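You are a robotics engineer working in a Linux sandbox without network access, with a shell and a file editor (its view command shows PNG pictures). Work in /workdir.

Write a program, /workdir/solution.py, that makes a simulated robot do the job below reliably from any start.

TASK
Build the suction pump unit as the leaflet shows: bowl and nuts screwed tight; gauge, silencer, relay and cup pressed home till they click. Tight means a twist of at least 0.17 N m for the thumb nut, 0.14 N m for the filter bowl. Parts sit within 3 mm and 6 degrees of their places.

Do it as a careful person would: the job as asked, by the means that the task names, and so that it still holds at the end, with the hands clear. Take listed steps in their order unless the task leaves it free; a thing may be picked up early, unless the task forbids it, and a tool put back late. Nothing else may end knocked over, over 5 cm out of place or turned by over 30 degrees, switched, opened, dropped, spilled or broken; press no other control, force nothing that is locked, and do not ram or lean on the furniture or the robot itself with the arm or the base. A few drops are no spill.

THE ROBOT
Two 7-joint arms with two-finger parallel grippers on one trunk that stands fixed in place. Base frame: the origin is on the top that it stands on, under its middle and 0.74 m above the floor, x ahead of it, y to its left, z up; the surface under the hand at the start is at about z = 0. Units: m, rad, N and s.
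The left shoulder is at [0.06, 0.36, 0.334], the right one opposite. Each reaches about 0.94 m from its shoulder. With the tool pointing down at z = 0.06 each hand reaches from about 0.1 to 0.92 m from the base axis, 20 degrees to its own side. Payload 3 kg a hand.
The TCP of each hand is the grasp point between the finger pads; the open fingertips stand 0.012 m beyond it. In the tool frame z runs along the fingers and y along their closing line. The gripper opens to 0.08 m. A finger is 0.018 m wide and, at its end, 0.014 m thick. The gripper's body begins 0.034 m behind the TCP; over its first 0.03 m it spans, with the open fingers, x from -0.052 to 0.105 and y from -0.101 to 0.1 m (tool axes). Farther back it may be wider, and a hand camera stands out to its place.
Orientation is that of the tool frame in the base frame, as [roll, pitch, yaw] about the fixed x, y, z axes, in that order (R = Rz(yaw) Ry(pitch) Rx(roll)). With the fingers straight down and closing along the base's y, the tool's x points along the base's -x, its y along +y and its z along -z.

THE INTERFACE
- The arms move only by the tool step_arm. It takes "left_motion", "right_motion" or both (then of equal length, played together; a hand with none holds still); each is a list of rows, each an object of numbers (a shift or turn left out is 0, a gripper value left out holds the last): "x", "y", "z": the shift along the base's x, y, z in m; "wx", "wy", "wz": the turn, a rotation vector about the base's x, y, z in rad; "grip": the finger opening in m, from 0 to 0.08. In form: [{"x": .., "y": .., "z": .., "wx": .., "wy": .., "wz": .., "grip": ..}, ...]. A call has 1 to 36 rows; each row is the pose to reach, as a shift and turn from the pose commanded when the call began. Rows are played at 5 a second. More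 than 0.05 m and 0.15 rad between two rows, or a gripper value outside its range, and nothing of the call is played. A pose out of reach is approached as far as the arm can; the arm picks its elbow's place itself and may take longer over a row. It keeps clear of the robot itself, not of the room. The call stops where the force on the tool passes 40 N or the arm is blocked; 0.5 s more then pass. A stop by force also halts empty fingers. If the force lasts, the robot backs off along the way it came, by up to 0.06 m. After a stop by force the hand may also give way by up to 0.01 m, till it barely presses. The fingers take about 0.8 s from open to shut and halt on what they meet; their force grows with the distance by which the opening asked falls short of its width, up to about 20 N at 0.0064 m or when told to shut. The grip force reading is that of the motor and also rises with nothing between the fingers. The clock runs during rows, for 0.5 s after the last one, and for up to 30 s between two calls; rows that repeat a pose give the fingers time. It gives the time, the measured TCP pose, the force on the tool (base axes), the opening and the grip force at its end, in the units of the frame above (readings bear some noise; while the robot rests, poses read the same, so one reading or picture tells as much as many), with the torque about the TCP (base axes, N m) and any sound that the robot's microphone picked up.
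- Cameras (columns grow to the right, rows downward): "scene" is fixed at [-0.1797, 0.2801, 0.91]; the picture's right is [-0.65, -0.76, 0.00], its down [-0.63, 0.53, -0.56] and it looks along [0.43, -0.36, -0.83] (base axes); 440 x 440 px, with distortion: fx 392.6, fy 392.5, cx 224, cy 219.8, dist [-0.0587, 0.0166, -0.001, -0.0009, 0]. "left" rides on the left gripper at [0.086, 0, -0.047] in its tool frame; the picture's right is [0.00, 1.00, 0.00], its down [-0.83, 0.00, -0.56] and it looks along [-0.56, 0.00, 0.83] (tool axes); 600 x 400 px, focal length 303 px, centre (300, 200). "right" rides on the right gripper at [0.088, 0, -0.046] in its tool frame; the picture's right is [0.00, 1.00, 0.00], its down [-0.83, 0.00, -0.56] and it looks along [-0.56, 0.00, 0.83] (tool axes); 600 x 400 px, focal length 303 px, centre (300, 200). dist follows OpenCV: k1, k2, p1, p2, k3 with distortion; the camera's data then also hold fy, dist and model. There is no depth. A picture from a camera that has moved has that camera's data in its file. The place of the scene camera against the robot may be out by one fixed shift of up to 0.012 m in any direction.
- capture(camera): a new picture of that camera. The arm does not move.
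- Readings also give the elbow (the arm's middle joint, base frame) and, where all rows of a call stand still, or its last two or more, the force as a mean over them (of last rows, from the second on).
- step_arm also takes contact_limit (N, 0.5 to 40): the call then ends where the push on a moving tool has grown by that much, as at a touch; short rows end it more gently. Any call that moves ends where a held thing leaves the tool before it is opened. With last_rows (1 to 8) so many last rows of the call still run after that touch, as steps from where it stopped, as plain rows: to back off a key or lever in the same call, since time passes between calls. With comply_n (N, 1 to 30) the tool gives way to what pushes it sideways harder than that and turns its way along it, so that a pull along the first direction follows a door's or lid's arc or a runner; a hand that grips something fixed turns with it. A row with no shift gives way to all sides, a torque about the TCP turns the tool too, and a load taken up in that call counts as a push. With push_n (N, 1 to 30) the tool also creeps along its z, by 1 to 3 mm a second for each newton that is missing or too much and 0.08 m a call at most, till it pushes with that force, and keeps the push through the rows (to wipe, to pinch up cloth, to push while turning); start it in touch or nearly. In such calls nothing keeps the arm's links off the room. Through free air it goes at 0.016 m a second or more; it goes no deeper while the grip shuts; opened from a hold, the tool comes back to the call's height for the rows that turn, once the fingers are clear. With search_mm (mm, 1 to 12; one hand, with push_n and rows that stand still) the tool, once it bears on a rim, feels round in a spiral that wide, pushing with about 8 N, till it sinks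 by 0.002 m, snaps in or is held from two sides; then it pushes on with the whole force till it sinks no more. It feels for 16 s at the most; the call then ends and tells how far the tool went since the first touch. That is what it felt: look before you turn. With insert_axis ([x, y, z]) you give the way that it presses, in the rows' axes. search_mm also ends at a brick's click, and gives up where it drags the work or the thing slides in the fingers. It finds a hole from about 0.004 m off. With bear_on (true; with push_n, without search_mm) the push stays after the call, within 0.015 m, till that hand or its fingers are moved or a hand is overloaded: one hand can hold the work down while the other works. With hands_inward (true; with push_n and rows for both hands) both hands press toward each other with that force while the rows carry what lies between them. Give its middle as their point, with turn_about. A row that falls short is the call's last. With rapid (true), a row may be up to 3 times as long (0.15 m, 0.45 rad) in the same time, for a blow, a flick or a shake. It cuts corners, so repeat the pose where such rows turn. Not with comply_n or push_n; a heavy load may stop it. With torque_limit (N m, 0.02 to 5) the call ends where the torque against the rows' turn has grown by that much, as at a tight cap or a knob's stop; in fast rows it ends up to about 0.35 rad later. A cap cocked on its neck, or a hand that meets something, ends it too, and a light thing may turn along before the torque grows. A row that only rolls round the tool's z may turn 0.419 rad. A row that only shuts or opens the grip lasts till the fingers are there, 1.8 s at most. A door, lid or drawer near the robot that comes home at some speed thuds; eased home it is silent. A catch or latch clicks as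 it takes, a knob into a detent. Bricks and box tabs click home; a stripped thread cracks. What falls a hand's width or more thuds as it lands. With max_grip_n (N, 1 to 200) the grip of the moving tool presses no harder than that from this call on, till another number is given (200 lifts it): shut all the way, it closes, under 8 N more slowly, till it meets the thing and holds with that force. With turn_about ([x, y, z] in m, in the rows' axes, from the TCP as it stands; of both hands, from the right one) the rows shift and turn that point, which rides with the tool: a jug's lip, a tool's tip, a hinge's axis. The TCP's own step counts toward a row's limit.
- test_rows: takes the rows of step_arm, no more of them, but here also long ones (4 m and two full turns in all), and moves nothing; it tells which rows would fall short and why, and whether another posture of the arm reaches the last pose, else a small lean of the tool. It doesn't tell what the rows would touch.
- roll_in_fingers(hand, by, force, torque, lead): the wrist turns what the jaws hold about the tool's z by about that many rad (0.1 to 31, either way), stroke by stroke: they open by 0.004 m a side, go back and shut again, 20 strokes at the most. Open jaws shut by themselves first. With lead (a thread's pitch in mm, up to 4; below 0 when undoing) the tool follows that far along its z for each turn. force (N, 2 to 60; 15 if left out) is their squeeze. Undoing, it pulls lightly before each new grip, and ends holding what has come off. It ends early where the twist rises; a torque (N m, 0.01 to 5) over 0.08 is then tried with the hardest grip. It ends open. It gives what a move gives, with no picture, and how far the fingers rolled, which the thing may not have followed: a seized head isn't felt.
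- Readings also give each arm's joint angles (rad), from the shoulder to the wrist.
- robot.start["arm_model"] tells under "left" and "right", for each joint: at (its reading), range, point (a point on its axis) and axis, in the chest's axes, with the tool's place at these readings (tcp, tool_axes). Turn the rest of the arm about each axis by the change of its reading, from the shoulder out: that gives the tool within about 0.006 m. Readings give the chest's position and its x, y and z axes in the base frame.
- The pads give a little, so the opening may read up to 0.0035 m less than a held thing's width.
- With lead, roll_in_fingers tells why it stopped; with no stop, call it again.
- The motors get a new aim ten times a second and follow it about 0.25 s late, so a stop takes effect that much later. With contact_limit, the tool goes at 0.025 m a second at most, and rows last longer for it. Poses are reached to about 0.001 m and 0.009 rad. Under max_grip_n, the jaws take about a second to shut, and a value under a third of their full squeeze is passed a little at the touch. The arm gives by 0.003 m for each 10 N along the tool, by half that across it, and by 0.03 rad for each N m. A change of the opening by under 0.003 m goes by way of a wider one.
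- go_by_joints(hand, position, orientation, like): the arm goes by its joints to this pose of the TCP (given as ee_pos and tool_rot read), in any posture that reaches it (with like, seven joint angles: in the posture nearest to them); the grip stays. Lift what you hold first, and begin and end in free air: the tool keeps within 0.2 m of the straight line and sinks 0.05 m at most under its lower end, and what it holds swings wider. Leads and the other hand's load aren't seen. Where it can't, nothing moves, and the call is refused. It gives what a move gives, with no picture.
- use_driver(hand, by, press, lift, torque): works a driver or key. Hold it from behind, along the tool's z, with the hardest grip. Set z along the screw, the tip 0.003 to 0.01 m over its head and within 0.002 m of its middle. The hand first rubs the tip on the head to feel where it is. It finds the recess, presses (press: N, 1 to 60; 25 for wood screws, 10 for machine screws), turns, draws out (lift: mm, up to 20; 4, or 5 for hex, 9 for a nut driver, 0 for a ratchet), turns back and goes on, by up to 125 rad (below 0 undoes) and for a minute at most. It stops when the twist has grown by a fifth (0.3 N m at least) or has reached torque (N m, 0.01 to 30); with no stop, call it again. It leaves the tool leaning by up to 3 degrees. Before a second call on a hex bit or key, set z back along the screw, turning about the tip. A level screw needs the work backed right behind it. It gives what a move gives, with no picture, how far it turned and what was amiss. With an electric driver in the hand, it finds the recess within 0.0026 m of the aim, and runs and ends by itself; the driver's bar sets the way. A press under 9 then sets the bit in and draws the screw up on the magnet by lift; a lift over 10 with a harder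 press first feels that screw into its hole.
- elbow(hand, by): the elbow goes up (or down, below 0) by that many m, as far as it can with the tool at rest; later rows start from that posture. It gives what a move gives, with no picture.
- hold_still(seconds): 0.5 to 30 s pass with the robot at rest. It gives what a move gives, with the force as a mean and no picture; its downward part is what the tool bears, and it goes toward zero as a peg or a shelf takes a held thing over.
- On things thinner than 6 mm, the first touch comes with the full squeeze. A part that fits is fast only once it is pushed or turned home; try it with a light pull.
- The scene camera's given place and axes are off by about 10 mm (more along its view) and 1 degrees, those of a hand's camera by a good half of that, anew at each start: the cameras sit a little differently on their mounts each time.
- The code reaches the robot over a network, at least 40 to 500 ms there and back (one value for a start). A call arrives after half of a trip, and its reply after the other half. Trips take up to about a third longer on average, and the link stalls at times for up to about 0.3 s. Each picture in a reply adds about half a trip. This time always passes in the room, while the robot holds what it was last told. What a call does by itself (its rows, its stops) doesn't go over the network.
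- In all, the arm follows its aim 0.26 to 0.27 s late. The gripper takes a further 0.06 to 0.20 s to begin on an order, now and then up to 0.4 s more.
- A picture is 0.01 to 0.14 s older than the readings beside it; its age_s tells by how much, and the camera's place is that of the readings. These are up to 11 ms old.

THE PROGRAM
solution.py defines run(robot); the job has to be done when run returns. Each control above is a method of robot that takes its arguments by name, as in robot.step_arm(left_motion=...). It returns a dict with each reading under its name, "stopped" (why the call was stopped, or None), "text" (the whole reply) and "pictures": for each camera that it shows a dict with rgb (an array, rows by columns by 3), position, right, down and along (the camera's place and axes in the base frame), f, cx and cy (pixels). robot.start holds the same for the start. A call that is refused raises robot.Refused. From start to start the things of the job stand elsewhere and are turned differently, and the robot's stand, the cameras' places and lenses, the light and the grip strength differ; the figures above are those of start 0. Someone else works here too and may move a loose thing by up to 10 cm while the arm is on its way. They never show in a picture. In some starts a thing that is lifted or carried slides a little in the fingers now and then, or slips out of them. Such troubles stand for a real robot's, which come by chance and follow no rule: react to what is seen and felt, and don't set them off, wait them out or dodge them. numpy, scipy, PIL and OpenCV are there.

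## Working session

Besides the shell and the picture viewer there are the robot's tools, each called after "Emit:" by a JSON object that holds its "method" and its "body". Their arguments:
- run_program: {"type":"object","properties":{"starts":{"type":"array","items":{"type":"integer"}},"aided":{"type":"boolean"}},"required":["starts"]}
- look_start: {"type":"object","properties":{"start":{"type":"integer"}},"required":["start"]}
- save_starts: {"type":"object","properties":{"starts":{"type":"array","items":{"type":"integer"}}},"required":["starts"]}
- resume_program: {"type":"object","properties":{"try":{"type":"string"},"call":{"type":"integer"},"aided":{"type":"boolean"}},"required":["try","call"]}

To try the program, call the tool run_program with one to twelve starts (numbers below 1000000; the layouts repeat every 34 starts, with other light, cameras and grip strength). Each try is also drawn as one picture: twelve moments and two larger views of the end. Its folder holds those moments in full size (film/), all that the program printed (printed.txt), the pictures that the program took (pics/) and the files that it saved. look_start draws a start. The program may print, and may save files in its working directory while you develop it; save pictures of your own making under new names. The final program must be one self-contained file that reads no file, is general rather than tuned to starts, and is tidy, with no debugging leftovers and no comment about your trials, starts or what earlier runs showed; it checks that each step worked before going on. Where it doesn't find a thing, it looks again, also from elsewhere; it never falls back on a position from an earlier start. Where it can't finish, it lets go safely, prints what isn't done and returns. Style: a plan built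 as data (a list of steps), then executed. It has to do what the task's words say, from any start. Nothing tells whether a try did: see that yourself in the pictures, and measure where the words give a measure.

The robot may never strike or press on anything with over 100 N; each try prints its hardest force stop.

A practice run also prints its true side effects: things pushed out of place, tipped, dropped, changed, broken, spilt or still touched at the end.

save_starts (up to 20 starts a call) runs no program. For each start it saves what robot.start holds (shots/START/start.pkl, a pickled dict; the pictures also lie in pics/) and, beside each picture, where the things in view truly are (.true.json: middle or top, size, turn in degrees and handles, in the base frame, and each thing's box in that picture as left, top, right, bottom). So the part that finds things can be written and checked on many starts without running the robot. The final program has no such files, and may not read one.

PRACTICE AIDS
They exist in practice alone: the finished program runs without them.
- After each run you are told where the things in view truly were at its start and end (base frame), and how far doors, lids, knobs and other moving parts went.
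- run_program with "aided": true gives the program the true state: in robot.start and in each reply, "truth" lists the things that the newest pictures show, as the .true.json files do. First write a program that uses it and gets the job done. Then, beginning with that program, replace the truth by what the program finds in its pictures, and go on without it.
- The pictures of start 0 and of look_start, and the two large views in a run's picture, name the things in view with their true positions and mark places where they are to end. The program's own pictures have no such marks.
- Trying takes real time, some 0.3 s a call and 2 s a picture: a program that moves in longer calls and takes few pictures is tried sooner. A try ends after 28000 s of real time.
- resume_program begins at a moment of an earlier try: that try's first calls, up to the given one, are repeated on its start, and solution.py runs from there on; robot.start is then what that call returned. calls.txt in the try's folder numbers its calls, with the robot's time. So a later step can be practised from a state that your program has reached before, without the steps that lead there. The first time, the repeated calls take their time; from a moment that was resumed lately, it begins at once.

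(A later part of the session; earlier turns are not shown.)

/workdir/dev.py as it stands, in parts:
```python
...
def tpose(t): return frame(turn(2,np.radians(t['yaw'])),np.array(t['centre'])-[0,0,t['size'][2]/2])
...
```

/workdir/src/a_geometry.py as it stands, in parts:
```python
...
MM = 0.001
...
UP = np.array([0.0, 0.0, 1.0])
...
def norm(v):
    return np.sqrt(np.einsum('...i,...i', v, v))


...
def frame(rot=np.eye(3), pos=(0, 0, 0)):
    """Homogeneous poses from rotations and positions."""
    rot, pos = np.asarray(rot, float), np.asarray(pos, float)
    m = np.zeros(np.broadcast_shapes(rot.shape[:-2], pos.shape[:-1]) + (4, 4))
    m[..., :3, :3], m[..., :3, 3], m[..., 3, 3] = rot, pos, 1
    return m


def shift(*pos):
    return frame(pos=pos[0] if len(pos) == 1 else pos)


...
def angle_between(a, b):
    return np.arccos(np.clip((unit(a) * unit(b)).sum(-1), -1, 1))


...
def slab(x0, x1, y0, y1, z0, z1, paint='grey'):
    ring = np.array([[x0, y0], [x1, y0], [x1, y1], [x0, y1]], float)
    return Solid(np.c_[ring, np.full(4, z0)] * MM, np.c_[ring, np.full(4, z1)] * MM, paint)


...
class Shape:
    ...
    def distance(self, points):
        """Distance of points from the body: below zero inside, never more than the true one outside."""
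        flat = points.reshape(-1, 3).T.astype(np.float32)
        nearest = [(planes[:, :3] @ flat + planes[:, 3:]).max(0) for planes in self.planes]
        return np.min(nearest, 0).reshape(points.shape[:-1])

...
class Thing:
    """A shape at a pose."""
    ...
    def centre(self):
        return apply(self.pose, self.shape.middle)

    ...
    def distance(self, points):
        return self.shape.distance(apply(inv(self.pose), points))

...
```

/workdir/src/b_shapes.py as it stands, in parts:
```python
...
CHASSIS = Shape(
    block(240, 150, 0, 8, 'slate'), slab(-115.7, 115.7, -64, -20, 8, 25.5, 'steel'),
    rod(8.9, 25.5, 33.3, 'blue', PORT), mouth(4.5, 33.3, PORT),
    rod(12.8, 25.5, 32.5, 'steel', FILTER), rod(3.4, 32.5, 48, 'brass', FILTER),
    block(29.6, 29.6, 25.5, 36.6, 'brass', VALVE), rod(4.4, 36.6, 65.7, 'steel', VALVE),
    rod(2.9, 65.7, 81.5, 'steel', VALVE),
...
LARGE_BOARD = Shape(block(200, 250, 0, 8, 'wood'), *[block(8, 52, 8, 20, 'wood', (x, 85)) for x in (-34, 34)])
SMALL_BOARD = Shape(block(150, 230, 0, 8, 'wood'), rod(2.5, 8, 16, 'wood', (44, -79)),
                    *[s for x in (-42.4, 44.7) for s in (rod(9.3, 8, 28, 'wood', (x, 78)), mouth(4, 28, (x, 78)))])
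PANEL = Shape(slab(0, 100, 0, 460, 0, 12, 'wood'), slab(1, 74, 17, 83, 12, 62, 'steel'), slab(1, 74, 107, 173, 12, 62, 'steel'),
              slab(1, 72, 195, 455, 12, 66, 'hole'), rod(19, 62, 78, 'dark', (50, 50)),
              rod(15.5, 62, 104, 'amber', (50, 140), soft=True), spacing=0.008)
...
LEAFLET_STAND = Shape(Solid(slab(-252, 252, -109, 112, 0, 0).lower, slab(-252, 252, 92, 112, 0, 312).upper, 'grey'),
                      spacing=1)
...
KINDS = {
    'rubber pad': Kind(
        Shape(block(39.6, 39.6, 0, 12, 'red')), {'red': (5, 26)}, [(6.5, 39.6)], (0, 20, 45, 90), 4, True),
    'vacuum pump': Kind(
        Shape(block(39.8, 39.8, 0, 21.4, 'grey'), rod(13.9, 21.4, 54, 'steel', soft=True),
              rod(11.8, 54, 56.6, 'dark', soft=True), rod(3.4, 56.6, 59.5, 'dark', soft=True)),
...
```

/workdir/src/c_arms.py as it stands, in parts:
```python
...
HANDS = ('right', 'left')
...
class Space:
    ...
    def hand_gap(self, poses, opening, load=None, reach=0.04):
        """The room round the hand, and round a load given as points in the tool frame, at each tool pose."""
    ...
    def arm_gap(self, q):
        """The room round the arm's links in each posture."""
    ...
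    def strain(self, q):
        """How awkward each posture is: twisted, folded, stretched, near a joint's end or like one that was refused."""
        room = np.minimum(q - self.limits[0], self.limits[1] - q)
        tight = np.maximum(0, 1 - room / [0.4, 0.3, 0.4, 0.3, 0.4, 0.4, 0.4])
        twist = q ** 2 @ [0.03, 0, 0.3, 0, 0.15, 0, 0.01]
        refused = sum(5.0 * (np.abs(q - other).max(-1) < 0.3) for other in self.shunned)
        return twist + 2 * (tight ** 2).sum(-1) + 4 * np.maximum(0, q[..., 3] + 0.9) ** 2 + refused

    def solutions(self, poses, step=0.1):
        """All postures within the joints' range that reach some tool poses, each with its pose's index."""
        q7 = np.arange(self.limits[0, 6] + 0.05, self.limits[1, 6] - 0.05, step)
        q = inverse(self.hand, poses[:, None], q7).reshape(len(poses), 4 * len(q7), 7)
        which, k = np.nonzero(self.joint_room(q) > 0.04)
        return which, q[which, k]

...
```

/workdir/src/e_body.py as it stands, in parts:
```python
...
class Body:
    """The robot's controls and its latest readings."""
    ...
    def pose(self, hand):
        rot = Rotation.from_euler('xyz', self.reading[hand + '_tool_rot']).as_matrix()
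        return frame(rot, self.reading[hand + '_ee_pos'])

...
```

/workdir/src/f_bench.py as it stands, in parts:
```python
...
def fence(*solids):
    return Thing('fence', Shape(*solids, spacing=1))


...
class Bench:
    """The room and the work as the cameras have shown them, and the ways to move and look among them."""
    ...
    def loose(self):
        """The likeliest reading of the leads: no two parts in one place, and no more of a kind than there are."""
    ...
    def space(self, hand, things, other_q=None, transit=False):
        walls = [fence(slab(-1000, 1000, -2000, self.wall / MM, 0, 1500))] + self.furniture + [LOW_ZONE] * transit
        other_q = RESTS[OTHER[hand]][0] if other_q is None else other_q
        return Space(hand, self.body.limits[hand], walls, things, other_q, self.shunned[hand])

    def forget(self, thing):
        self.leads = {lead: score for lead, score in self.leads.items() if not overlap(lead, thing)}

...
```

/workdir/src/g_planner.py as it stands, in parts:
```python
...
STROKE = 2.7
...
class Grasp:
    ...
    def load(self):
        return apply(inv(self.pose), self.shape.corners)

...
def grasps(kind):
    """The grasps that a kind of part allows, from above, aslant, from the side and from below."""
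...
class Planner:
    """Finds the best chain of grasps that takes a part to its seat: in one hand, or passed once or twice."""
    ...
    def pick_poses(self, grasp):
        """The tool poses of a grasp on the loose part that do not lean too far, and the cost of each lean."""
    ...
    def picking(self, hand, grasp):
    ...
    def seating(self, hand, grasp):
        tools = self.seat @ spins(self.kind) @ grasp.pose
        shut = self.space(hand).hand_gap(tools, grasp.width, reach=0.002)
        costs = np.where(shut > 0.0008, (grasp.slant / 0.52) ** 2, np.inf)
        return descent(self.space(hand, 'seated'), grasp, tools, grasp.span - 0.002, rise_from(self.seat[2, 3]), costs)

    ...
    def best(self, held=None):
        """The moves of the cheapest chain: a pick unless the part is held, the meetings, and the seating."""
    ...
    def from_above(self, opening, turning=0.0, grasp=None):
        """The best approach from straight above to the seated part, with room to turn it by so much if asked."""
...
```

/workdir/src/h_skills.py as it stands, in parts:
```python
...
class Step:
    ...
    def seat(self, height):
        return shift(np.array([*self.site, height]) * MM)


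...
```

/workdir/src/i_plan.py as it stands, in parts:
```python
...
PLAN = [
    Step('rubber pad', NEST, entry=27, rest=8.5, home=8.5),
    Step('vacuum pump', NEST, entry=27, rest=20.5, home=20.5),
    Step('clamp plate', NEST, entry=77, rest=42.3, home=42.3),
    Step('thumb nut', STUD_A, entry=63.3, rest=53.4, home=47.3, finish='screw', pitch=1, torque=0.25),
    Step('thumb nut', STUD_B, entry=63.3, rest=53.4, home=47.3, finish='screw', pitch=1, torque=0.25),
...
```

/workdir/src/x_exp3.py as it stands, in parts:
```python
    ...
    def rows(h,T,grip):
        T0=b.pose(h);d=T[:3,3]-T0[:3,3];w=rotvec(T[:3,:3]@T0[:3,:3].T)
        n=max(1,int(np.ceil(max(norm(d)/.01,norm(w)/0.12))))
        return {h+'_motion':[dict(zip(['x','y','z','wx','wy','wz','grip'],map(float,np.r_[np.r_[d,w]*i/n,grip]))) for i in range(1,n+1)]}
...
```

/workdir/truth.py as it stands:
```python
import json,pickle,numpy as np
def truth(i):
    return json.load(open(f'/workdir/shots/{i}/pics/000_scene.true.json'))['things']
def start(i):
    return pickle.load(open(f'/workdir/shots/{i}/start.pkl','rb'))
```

```bash
cd /workdir; cat > t22.py <<'E'
from dev import *
PO=load('data/poses.pkl');cal=load('data/cal.pkl')
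def room(T):
    r=min(T['red plug'],key=lambda t:t['centre'][1])['centre'];py=T['clamp plate'][0]['centre'][1]
    return np.array([r[0],r[1]-(.072 if r[1]-py>.24 else 0),0])
def bench_of(i):
    m=load(f'data/{i}/meta.pkl');T={}
    for t in m['things']: T.setdefault(t['name'],[]).append(t)
    class R: start=TR.start(i)
    b=Bench(Body(R),[s.part for s in PLAN]);o=room(T);b.wall=o[1]-.863
    st=Thing('stand',LEAFLET_STAND,tpose(T['leaflet'][0]));pn=Thing('panel',PANEL,shift(o+[.065,-.048,0]))
    b.furniture=[st,pn,fence(slab(740,1200,-1400,900,0,1500))];b.screens+=[st,pn]
    b.chassis=Thing('chassis',CHASSIS,cal[i]['chassis'])
    b.boards=[Thing('board',s,frame(tpose(T[n][0])[:3,:3],tpose(T[n][0])[:3,3]*[1,1,0])) for n,s in (('large parts board',LARGE_BOARD),('small parts board',SMALL_BOARD))]
    for n,L in PO.items():
        for e in L:
            if e[0]==i: b.leads[Thing(n,KINDS[n].shape,e[2])]=1
    return b
def desc(m):
    g=m.grasp;s='%d/%.0f'%(round(np.degrees(g.slant)),g.pose[2,3]*1e3)
    if isinstance(m,Meeting): return f'pass>{s}({m.cost:.1f})'
    return f"{m.hand[0].upper()}{s} t{np.degrees(angle_between(m.tools[0][:3,2],-UP)):.0f}({m.cost:.1f})"
if __name__=='__main__':
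  for i in map(int,sys.argv[1:]):
    b=bench_of(i);out=[];T0=time.time()
    for s in PLAN:
        L=[t for t in b.loose() if t.name==s.part];t0=time.time();r=s.part.split()[-1][:4]+' '
        if L:
            try: r+=' '.join(map(desc,Planner(b,L[0],b.chassis.pose@s.seat(s.rest)).best()))
            except Trouble as e: r+='NOWAY %s'%L[0].centre
            b.forget(L[0])
        p=Thing(s.part,KINDS[s.part].shape,s.seat(s.home));b.fitted.append(p)
        if s.finish=='screw':
            try: r+=' screw '+desc(Planner(b,p,b.chassis.pose@s.seat(s.home)).from_above(KINDS[s.part].holds[0][1]*MM+.012,STROKE))
            except Trouble: r+=' NOSCREW'
        dt=time.time()-t0
        if dt>3: r+=' [%.0fs]'%dt
        out.append(r)
    print(i,'%.0fs'%(time.time()-T0),' | '.join(out),flush=True)
E
(timeout 550 python3 t22.py 0 3 8 14 21 28 > o1.txt 2>&1 & timeout 550 python3 t22.py 1 5 11 15 26 30 > o2.txt 2>&1; wait); cat o1.txt o2.txt
```

```text
0 56s pad NOWAY [0.022 0.151 0.006] | pump R0/44 t0(1.2) R0/44 t0(0.6) [6s] | plat R0/7 t0(0.3) R0/7 t0(0.8) | nut R0/16 t0(0.5) R0/16 t0(0.5) NOSCREW | nut R0/16 t0(0.5) R0/16 t0(1.2) NOSCREW [5s] | coil L0/20 t0(0.0) L0/20 t0(0.5) | elem R90/6 t1(2.0) pass>15/32(1.7) L15/32 t15(0.8) [13s] | nut R15/15 t15(1.3) R15/15 t15(3.6) screw L0/16 t0(0.8) [7s] | bowl L0/35 t0(0.1) L0/35 t0(0.5) screw L0/38 t0(0.2) | sile NOWAY [ 0.168 -0.45   0.007] [12s] | gaug R30/34 t24(0.7) R30/34 t30(2.0) | cup NOWAY [ 0.388 -0.496  0.014] [6s] | rela L0/25 t0(0.0) L0/25 t0(1.2)
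3 74s pad NOWAY [ 0.12  -0.18   0.006] | pump L30/44 t30(2.0) L30/44 t30(1.6) [7s] | plat L0/7 t0(0.1) L0/7 t0(0.7) | nut R15/15 t27(2.6) R15/15 t15(1.0) NOSCREW [6s] | nut L15/15 t15(1.8) L15/15 t15(0.8) NOSCREW [3s] | coil R15/20 t15(0.3) R15/20 t15(3.0) [9s] | elem R15/20 t15(0.5) R15/20 t15(3.5) [13s] | nut L15/15 t15(1.2) L15/15 t15(0.9) NOSCREW [4s] | bowl R30/35 t30(1.2) R30/35 t30(3.0) screw L0/38 t0(0.2) [13s] | sile L15/31 t15(0.3) L15/31 t15(0.8) | gaug R30/34 t30(2.9) R30/34 t30(2.4) [9s] | cup R15/25 t15(1.4) R15/25 t15(2.7) [6s] | rela R15/33 t15(0.2) R15/33 t15(1.0)
8 68s pad  | pump L45/44 t36(1.9) L45/44 t45(2.9) [9s] | plat L0/7 t1(0.1) L0/7 t0(0.7) | nut L0/16 t0(0.5) L0/16 t0(0.5) NOSCREW | nut L0/16 t0(0.5) L0/16 t0(0.5) NOSCREW | coil R90/6 t0(1.3) pass>0/29(0.9) L0/29 t0(0.6) [15s] | elem L0/20 t0(0.2) L0/20 t0(0.5) | nut L0/16 t2(1.2) L0/16 t0(0.5) screw L0/16 t0(0.9) [5s] | bowl R30/35 t30(2.3) R30/35 t30(3.0) screw L0/38 t0(0.2) [17s] | sile L15/31 t15(0.3) L15/31 t15(0.7) [3s] | gaug R15/34 t15(0.5) R15/34 t15(2.9) [5s] | cup R15/25 t15(0.8) R15/25 t15(1.4) [4s] | rela L15/33 t15(1.4) L15/33 t15(1.1) [3s]
14 86s pad NOWAY [0.456 0.089 0.011] | pump L0/44 t0(0.2) L0/44 t0(0.5) | plat L0/7 t0(0.1) L0/7 t0(0.7) | nut R0/16 t0(0.5) R0/16 t0(1.0) NOSCREW [5s] | nut R105/7 t15(1.8) pass>0/16(1.8) L0/16 t0(0.5) NOSCREW [5s] | coil R30/22 t30(4.3) R30/22 t30(2.6) [20s] | elem R15/26 t15(0.4) R15/26 t15(3.3) [13s] | nut L0/16 t0(0.5) L0/16 t0(0.5) screw L0/16 t0(0.9) | bowl R30/35 t30(0.8) R30/35 t30(2.3) screw L0/38 t0(0.2) [11s] | sile R90/14 t1(1.4) pass>0/40(0.7) L0/40 t0(0.5) [13s] | gaug R45/34 t45(3.7) R45/34 t45(3.1) [8s] | cup NOWAY [ 0.495 -0.522  0.011] [4s] | rela NOWAY [ 0.189 -0.296  0.016] [3s]
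21 59s pad NOWAY [ 0.098 -0.196  0.006] | pump L15/44 t9(0.2) L15/44 t15(0.8) | plat L15/6 t15(0.7) L15/6 t15(0.9) | nut L0/16 t0(0.5) L0/16 t0(0.5) NOSCREW | nut NOWAY [ 0.433 -0.326  0.011] NOSCREW [4s] | coil R15/20 t15(0.4) R15/20 t15(1.4) [5s] | elem R15/20 t15(1.0) R15/20 t15(2.6) [11s] | nut NOWAY [ 0.195 -0.414  0.007] screw R0/16 t0(3.1) [4s] | bowl R30/35 t30(0.9) R30/35 t30(1.8) screw R0/23 t0(6.7) [5s] | sile R90/36 t0(1.1) pass>180/7(0.2) pass>0/37(1.0) R0/37 t0(1.3) [14s] | gaug R15/34 t15(0.2) R15/34 t15(3.6) [5s] | cup NOWAY [ 0.19  -0.477  0.014] [7s] | rela R0/33 t0(0.3) R0/33 t0(0.8)
28 54s pad NOWAY [ 0.258 -0.062  0.014] | pump L0/44 t0(0.0) L0/44 t0(0.5) | plat L0/7 t1(0.2) L0/7 t0(0.7) | nut L15/15 t15(1.5) L15/15 t15(0.8) NOSCREW [3s] | nut R15/15 t15(1.2) R15/15 t15(1.1) NOSCREW [4s] | coil L15/23 t15(2.2) L15/23 t15(0.8) [10s] | elem L15/20 t15(0.3) L15/20 t15(0.8) | nut L15/15 t15(1.6) L15/15 t15(0.8) screw L0/16 t0(0.9) [4s] | bowl  screw L0/38 t0(0.2) | sile R30/33 t30(3.4) R30/33 t30(1.5) [13s] | gaug R15/34 t15(0.4) R15/34 t15(2.8) [5s] | cup L0/25 t0(0.1) L0/25 t0(0.4) | rela R105/19 t14(0.4) pass>0/33(1.3) L0/33 t0(0.5) [9s]
1 51s pad NOWAY [0.394 0.218 0.006] | pump L0/44 t13(0.2) L0/44 t0(0.5) | plat L0/7 t0(0.1) L0/7 t0(0.7) | nut L0/16 t0(0.5) L0/16 t0(0.8) NOSCREW | nut L0/16 t0(0.5) L0/16 t0(0.5) NOSCREW | coil NOWAY [ 0.14  -0.436  0.015] [15s] | elem L0/20 t0(0.0) L0/20 t0(0.5) | nut L15/15 t13(1.6) L15/15 t15(0.8) screw L0/16 t0(0.8) [4s] | bowl L0/35 t0(0.1) L0/35 t0(0.5) screw L0/38 t0(0.2) | sile NOWAY [ 0.426 -0.541  0.008] [13s] | gaug R105/3 t14(0.4) pass>0/34(0.6) L0/34 t0(0.5) [6s] | cup R30/30 t30(0.9) R30/30 t30(4.2) [5s] | rela R0/33 t0(0.0) R0/33 t0(0.6)
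5 48s pad NOWAY [ 0.213 -0.01   0.012] | pump R30/44 t30(1.0) R30/44 t30(1.6) [5s] | plat L0/7 t0(0.1) L0/7 t0(0.7) | nut R0/16 t0(0.5) R0/16 t0(0.7) NOSCREW | nut L0/16 t0(0.5) L0/16 t0(0.5) NOSCREW | coil R30/22 t30(0.8) R30/22 t30(4.3) [12s] | elem L0/20 t0(0.0) L0/20 t0(0.5) | nut L15/15 t15(1.4) L15/15 t15(0.8) NOSCREW | bowl R90/9 t1(0.2) pass>0/38(0.6) L0/38 t0(0.5) screw L0/38 t0(0.2) [8s] | sile R15/31 t15(2.4) R15/31 t15(2.3) [15s] | gaug L0/34 t0(0.0) L0/34 t0(0.5) | cup L0/25 t0(0.2) L0/25 t0(0.4) | rela L0/25 t0(0.2) L0/25 t0(1.2)
11 77s pad NOWAY [0.076 0.15  0.006] | pump L0/44 t0(0.1) L0/44 t0(0.5) | plat L0/7 t1(0.1) L0/7 t0(0.7) | nut NOWAY [ 0.104 -0.014  0.006] NOSCREW [5s] | nut R30/15 t19(1.9) R30/15 t30(1.6) NOSCREW [6s] | coil NOWAY [ 0.163 -0.427  0.015] [15s] | elem L15/32 t15(2.3) L15/32 t15(0.8) [11s] | nut L15/15 t15(1.4) L15/15 t15(0.8) screw L0/16 t0(0.8) [5s] | bowl R15/35 t15(2.3) R15/35 t15(1.0) screw L0/38 t0(0.2) [10s] | sile L90/14 t0(0.7) pass>15/43(0.4) R15/43 t15(3.4) [16s] | gaug R90/5 t3(0.6) pass>0/34(0.6) L0/34 t0(0.5) [6s] | cup R0/25 t0(0.2) R0/25 t0(0.4) | rela L0/33 t0(0.0) L0/33 t0(0.9)
15 33s pad NOWAY [ 0.227 -0.292  0.014] | pump R15/44 t15(0.5) R15/44 t15(0.8) | plat R15/9 t15(0.3) R15/9 t15(1.0) | nut R0/16 t0(0.7) R0/16 t0(2.3) NOSCREW [4s] | nut R0/16 t0(1.1) R0/16 t0(0.8) NOSCREW [3s] | coil R0/20 t0(0.1) R0/20 t0(0.7) | elem R15/20 t15(0.3) R15/20 t15(1.0) | nut R15/15 t15(3.3) R15/15 t15(0.8) screw R0/16 t0(1.1) [4s] | bowl R15/35 t15(1.7) R15/35 t15(0.9) screw R0/38 t0(2.3) [7s] | sile R0/31 t0(0.0) R0/31 t0(0.4) | gaug R30/39 t30(2.4) R30/39 t30(1.6) [5s] | cup R15/25 t15(0.2) R15/25 t15(2.7) [3s] | rela R0/33 t0(0.1) R0/33 t0(0.5)
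26 66s pad NOWAY [ 0.139 -0.076  0.006] | pump L0/44 t0(0.0) L0/44 t0(0.5) | plat L0/7 t1(0.1) L0/7 t0(0.7) | nut L15/15 t15(1.6) L15/15 t15(0.8) NOSCREW [3s] | nut L0/16 t0(0.5) L0/16 t0(0.6) NOSCREW | coil L45/30 t45(2.3) L45/30 t45(2.8) [10s] | elem R45/22 t45(5.3) R45/22 t45(2.9) [16s] | nut L15/15 t15(1.3) L15/15 t15(0.8) NOSCREW | bowl R30/35 t30(0.9) R30/35 t30(3.1) screw L0/38 t0(0.2) [13s] | sile NOWAY [ 0.457 -0.559  0.022] [10s] | gaug R30/34 t30(1.1) R30/34 t30(1.6) [4s] | cup NOWAY [ 0.391 -0.744  0.014] [6s] | rela NOWAY [ 0.46  -0.312  0.016]
30 55s pad NOWAY [0.418 0.199 0.012] | pump L0/44 t0(0.0) L0/44 t0(0.5) | plat L0/7 t0(0.1) L0/7 t0(0.7) | nut R0/16 t0(0.5) R0/16 t0(0.7) NOSCREW | nut L0/16 t0(0.5) L0/16 t0(0.5) NOSCREW | coil R15/20 t15(3.2) R15/20 t15(3.7) [17s] | elem L0/20 t1(0.0) L0/20 t0(0.5) | nut  screw L0/16 t0(1.4) | bowl R90/9 t0(0.2) pass>0/38(0.6) L0/38 t0(0.5) screw L0/38 t0(0.2) [8s] | sile R30/31 t30(2.2) R30/31 t30(3.0) [18s] | gaug L0/34 t1(0.4) L0/34 t0(0.5) | cup NOWAY [ 0.366 -0.551  0.014] [6s] | rela L0/33 t19(1.6) L0/33 t0(1.4)
```

```bash
cd /workdir; cat > t23.py <<'E'
from t22 import *
def why(i,name,near=None):
    b=bench_of(i)
    L=[t for t in b.loose() if t.name==name];part=L[0] if near is None else min(L,key=lambda t:norm(t.centre[:2]-near))
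    s=[s for s in PLAN if s.part==name][0]
    P=Planner(b,part,b.chassis.pose@s.seat(s.rest))
    nb=sorted((round(float(t.distance(part.centre))*1e3),t.name) for t in P.others+b.screens)[:4]
    print(i,name,part.centre,'tilt %.0f'%np.degrees(angle_between(part.axis,UP)),'wall %.3f'%(part.centre[1]-b.wall),nb,'site',P.seat[:2,3])
    for h in HANDS:
        sp=P.space(h,'lying');rows=[];n=0
        for g in grasps(P.kind):
            tools,c=P.pick_poses(g)
            if not len(tools): continue
            gap=sp.hand_gap(tools,g.span-.001,reach=.014);w,q=sp.solutions(tools)
            for k in np.flatnonzero(gap>-.001):
                n+=1
                if (w==k).any():
                    qq=q[w==k];a=sp.arm_gap(qq[np.argsort(sp.strain(qq))[:20]]).max();up=sp.hand_gap(shift(np.outer([.012,.03,.06,.1],UP))@tools[k],g.span-.001,reach=.014)
                    rows.append((min(gap[k],a-.01,up.min()),round(np.degrees(g.slant)),round(np.degrees(angle_between(tools[k][:3,2],-UP))),round(gap[k]*1e3,1),round(a*1e3),(up*1e3).round().tolist()))
        print('  ',h,'free',n,'ik',len(rows),[r[1:] for r in sorted(rows,key=first,reverse=True)[:2]],'picks',sum(P.picking(h,g) is not None for g in grasps(P.kind)[::3] if len(P.pick_poses(g)[0])),'seat',[round(np.degrees(g.slant)) for g in grasps(P.kind) if g.slant<.85 and g.cost==.03*7 and P.seating(h,g)])
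if __name__=='__main__':
  for a in [(0,'bronze silencer'),(0,'suction cup'),(14,'suction cup'),(14,'relay'),(21,'thumb nut',(.433,-.326)),(21,'thumb nut',(.195,-.414)),(21,'suction cup'),(1,'valve coil'),(1,'bronze silencer'),(11,'thumb nut',(.1,0)),(11,'valve coil'),(26,'bronze silencer'),(26,'suction cup'),(26,'relay'),(30,'suction cup')][int(sys.argv[1])::2]: why(*a)
E
(timeout 550 python3 t23.py 0 > o1.txt 2>&1 & timeout 550 python3 t23.py 1 > o2.txt 2>&1; wait); cat o1.txt o2.txt | sed 's/np.float64//g'
```

```text
0 bronze silencer [ 0.168 -0.45   0.007] tilt 86 wall 0.089 [(30, 'board'), (64, 'feet'), (121, 'suction cup'), (133, 'valve coil')] site [ 0.308 -0.175]
   right free 0 ik 0 [] picks 0 seat [45, 30, 15, 15, 30, 45]
   left free 0 ik 0 [] picks 0 seat [45, 30, 15, 0, 15, 30, 45]
14 suction cup [ 0.495 -0.522  0.011] tilt 85 wall 0.167 [(25, 'filter element'), (45, 'board'), (52, 'stand'), (81, 'bronze silencer')] site [ 0.268 -0.171]
   right free 0 ik 0 [] picks 0 seat [45, 30, 15, 0, 15, 30, 45]
   left free 0 ik 0 [] picks 0 seat [45, 30, 15, 0, 15, 30, 45]
21 thumb nut [ 0.433 -0.326  0.011] tilt 55 wall 0.563 [(6, 'board'), (45, 'clamp plate'), (46, 'chassis'), (51, 'vacuum gauge')] site [ 0.353 -0.369]
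   right free 2 ik 2 [(60, 14, (-0.9), 48, [2.0, 14.0, 14.0, 14.0]), (60, 14, (-0.9), 43, [2.0, 14.0, 14.0, 14.0])] picks 0 seat [45, 30, 15, 0, 15, 30, 45]
   left free 2 ik 2 [(60, 14, (-0.9), 48, [2.0, 14.0, 14.0, 14.0]), (60, 14, (-0.9), 43, [2.0, 14.0, 14.0, 14.0])] picks 0 seat [45, 30, 15, 0, 15, 30, 45]
21 suction cup [ 0.19  -0.477  0.014] tilt 0 wall 0.412 [(46, 'chassis'), (52, 'thumb nut'), (100, 'feet'), (128, 'filter bowl')] site [ 0.269 -0.372]
   right free 173 ik 148 [(15, 15, (4.2), 32, [4.0, 14.0, 14.0, 14.0]), (15, 15, (4.2), 33, [4.0, 14.0, 14.0, 14.0])] picks 1 seat [45, 30, 15, 15, 30, 45]
   left free 173 ik 11 [(15, 15, (4.1), -18, [5.0, 2.0, 3.0, -3.0]), (15, 15, (4.1), -19, [5.0, 2.0, 3.0, -3.0])] picks 0 seat [45, 30, 15, 0, 15, 30, 45]
1 bronze silencer [ 0.426 -0.541  0.008] tilt 90 wall 0.048 [(32, 'vacuum gauge'), (40, 'suction cup'), (71, 'board'), (125, 'stand')] site [ 0.32  -0.142]
   right free 2 ik 2 [(90, 0, (-0.0), 5, [1.0, 1.0, 1.0, 1.0]), (90, 0, (0.5), 5, [1.0, 1.0, 1.0, 1.0])] picks 0 seat [45, 30, 15, 0, 15, 30, 45]
   left free 2 ik 0 [] picks 0 seat [45, 30, 15, 0, 15, 30, 45]
11 valve coil [ 0.163 -0.427  0.015] tilt 0 wall 0.162 [(46, 'feet'), (62, 'filter element'), (85, 'board'), (90, 'bronze silencer')] site [ 0.21  -0.131]
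   right free 76 ik 76 [(45, 45, (3.9), 15, [4.0, 10.0, 14.0, 14.0]), (45, 45, (3.9), 13, [4.0, 13.0, 14.0, 14.0])] picks 0 seat [45, 30, 15, 0, 15, 30, 45]
   left free 76 ik 1 [(30, 30, (0.2), 32, [4.0, 13.0, 14.0, 10.0])] picks 0 seat [45, 30, 15, 0, 15, 30, 45]
26 suction cup [ 0.391 -0.744  0.014] tilt 0 wall 0.045 [(74, 'board'), (138, 'bronze silencer'), (143, 'filter bowl'), (145, 'vacuum gauge')] site [ 0.366 -0.318]
   right free 12 ik 12 [(15, 15, (4.1), 32, [4.0, 4.0, 4.0, 4.0]), (15, 15, (4.1), 31, [4.0, 5.0, 5.0, 5.0])] picks 0 seat [45, 30, 15, 0, 15, 30, 45]
   left free 12 ik 0 [] picks 0 seat [45, 30, 15, 0, 15, 30, 45]
30 suction cup [ 0.366 -0.551  0.014] tilt 0 wall 0.038 [(37, 'filter bowl'), (53, 'bronze silencer'), (89, 'board'), (138, 'valve coil')] site [ 0.315 -0.082]
   right free 5 ik 5 [(15, 15, (-0.1), 26, [-0.0, -0.0, -0.0, -0.0]), (30, 30, (-0.2), 59, [4.0, 14.0, 14.0, 14.0])] picks 0 seat [45, 30, 15, 0, 15, 30, 45]
   left free 5 ik 0 [] picks 0 seat [45, 30, 15, 0, 15, 30, 45]
0 suction cup [ 0.388 -0.496  0.014] tilt 0 wall 0.043 [(34, 'filter element'), (76, 'board'), (100, 'stand'), (135, 'vacuum gauge')] site [ 0.214 -0.031]
   right free 8 ik 8 [(15, 15, (3.7), 31, [4.0, 4.0, 4.0, 4.0]), (15, 15, (2.9), 30, [3.0, 3.0, 3.0, 3.0])] picks 0 seat [45, 30, 15, 0, 15, 30, 45]
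   left free 8 ik 0 [] picks 0 seat [45, 30, 15, 0, 15, 30, 45]
14 relay [ 0.189 -0.296  0.016] tilt 0 wall 0.393 [(46, 'chassis'), (68, 'feet'), (81, 'vacuum gauge'), (124, 'board')] site [ 0.353 -0.366]
   right free 13 ik 13 [(15, 15, (1.5), 35, [4.0, 9.0, 14.0, 14.0]), (15, 15, (1.5), 36, [4.0, 10.0, 14.0, 14.0])] picks 0 seat [30, 15, 0, 15, 30, 45]
   left free 13 ik 13 [(15, 15, (1.5), 35, [4.0, 9.0, 14.0, 14.0]), (15, 15, (1.5), 36, [4.0, 10.0, 14.0, 14.0])] picks 1 seat [0, 15]
21 thumb nut [ 0.195 -0.414  0.007] tilt 0 wall 0.475 [(23, 'suction cup'), (42, 'chassis'), (69, 'feet'), (94, 'board')] site [ 0.353 -0.369]
   right free 15 ik 15 [(15, 15, (1.4), 19, [4.0, 12.0, 14.0, 14.0]), (15, 15, (-0.1), 24, [4.0, 10.0, 14.0, 14.0])] picks 0 seat [45, 30, 15, 0, 15, 30, 45]
   left free 15 ik 12 [(15, 15, (-0.1), 24, [4.0, 10.0, 9.0, 9.0]), (15, 15, (-0.2), 35, [5.0, 14.0, 14.0, 14.0])] picks 0 seat [45, 30, 15, 0, 15, 30, 45]
1 valve coil [ 0.14  -0.436  0.015] tilt 0 wall 0.153 [(36, 'feet'), (69, 'filter bowl'), (80, 'board'), (122, 'suction cup')] site [ 0.371 -0.219]
   right free 16 ik 16 [(30, 30, (-0.1), -18, [4.0, 9.0, 13.0, 14.0]), (30, 30, (2.7), -52, [4.0, 10.0, 14.0, 14.0])] picks 0 seat [45, 30, 15, 0, 15, 30, 45]
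   left free 16 ik 0 [] picks 0 seat [45, 30, 15, 0, 15, 30, 45]
11 thumb nut [ 0.104 -0.014  0.006] tilt 0 wall 0.575 [(59, 'pole'), (87, 'chassis'), (116, 'board'), (144, 'rubber pad')] site [ 0.395 -0.229]
   right free 1 ik 1 [(30, 30, (-0.2), 26, [-2.0, -4.0, -0.0, 4.0])] picks 0 seat [45, 30, 15, 0, 15, 30, 45]
   left free 1 ik 1 [(30, 30, (-0.2), 26, [-2.0, -4.0, -0.0, 4.0])] picks 0 seat [45, 30, 15, 0, 15, 30, 45]
26 bronze silencer [ 0.457 -0.559  0.022] tilt 0 wall 0.230 [(14, 'board'), (59, 'stand'), (114, 'valve coil'), (115, 'suction cup')] site [ 0.2   -0.365]
   right free 735 ik 733 [(30, 30, (4.1), 57, [4.0, 11.0, 14.0, 14.0]), (15, 15, (4.1), 60, [4.0, 14.0, 14.0, 14.0])] picks 18 seat [45]
   left free 735 ik 0 [] picks 0 seat [30, 15, 30]
26 relay [ 0.46  -0.312  0.016] tilt 0 wall 0.477 [(57, 'stand'), (68, 'chassis'), (92, 'board'), (106, 'valve coil')] site [ 0.156 -0.355]
   right free 59 ik 59 [(15, 15, (4.0), 107, [4.0, 13.0, 14.0, 14.0]), (0, 0, (4.0), 83, [4.0, 9.0, 14.0, 14.0])] picks 10 seat []
   left free 59 ik 53 [(15, 15, (4.0), 107, [4.0, 13.0, 14.0, 14.0]), (0, 0, (4.0), 83, [4.0, 9.0, 14.0, 14.0])] picks 10 seat []
```

```bash
cd /workdir; ls; wc -l src/*; cat mk.sh
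```

```text
c0.pkl
c1.pkl
data
dev.py
fake.py
kin0.py
lib0.py
log.txt
mk.sh
o1.txt
o2.txt
pics
runs
shots
solution.py
src
src_old1
start0
t1.py
t10.py
t11.py
t12.py
t13.py
t14.py
t15.py
t16.py
t17.py
t18.py
t19.py
t2.py
t20.py
t21.py
t22.py
t23.py
t3.py
t4.py
t5.py
t6.py
t7.py
t8.py
t9.py
truth.py
viz.py
   287 src/a_geometry.py
   107 src/b_shapes.py
   249 src/c_arms.py
   176 src/d1_edges.py
   130 src/d2_colour.py
   129 src/d3_find.py
    74 src/d4_room.py
    73 src/e_body.py
    54 src/exp0.py
   291 src/f_bench.py
   266 src/g_planner.py
   312 src/h_skills.py
    34 src/i_plan.py
    73 src/kin.py
    94 src/x_collect.py
   130 src/x_exp1.py
    55 src/x_exp2.py
    36 src/x_exp3.py
    66 src/x_survey0.py
  2636 total
#!/bin/sh
# usage: mk.sh [extra file]
cd /workdir && cat src/[a-w]*_*.py $@ > solution.py && python3 -c "import solution"
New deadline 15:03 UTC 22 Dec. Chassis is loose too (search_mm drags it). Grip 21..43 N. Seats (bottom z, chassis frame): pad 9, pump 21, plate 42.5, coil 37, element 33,
valve nut touch 72.5 -> tight 66.5 (37 rad), bowl touch 31 -> 25 (19 rad), silencer 15 ('heard: snap', low force). search_mm=4 slid silencer off fitting. push_n=28 slides fingers.
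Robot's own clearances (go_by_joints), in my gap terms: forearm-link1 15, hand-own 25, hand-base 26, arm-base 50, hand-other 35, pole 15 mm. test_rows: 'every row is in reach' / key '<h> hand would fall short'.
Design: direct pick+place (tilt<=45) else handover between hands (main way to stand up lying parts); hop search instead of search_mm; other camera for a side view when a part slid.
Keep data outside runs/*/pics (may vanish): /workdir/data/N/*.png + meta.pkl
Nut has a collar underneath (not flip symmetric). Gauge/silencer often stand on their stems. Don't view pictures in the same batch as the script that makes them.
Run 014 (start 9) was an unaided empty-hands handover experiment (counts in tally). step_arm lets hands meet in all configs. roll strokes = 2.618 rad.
```

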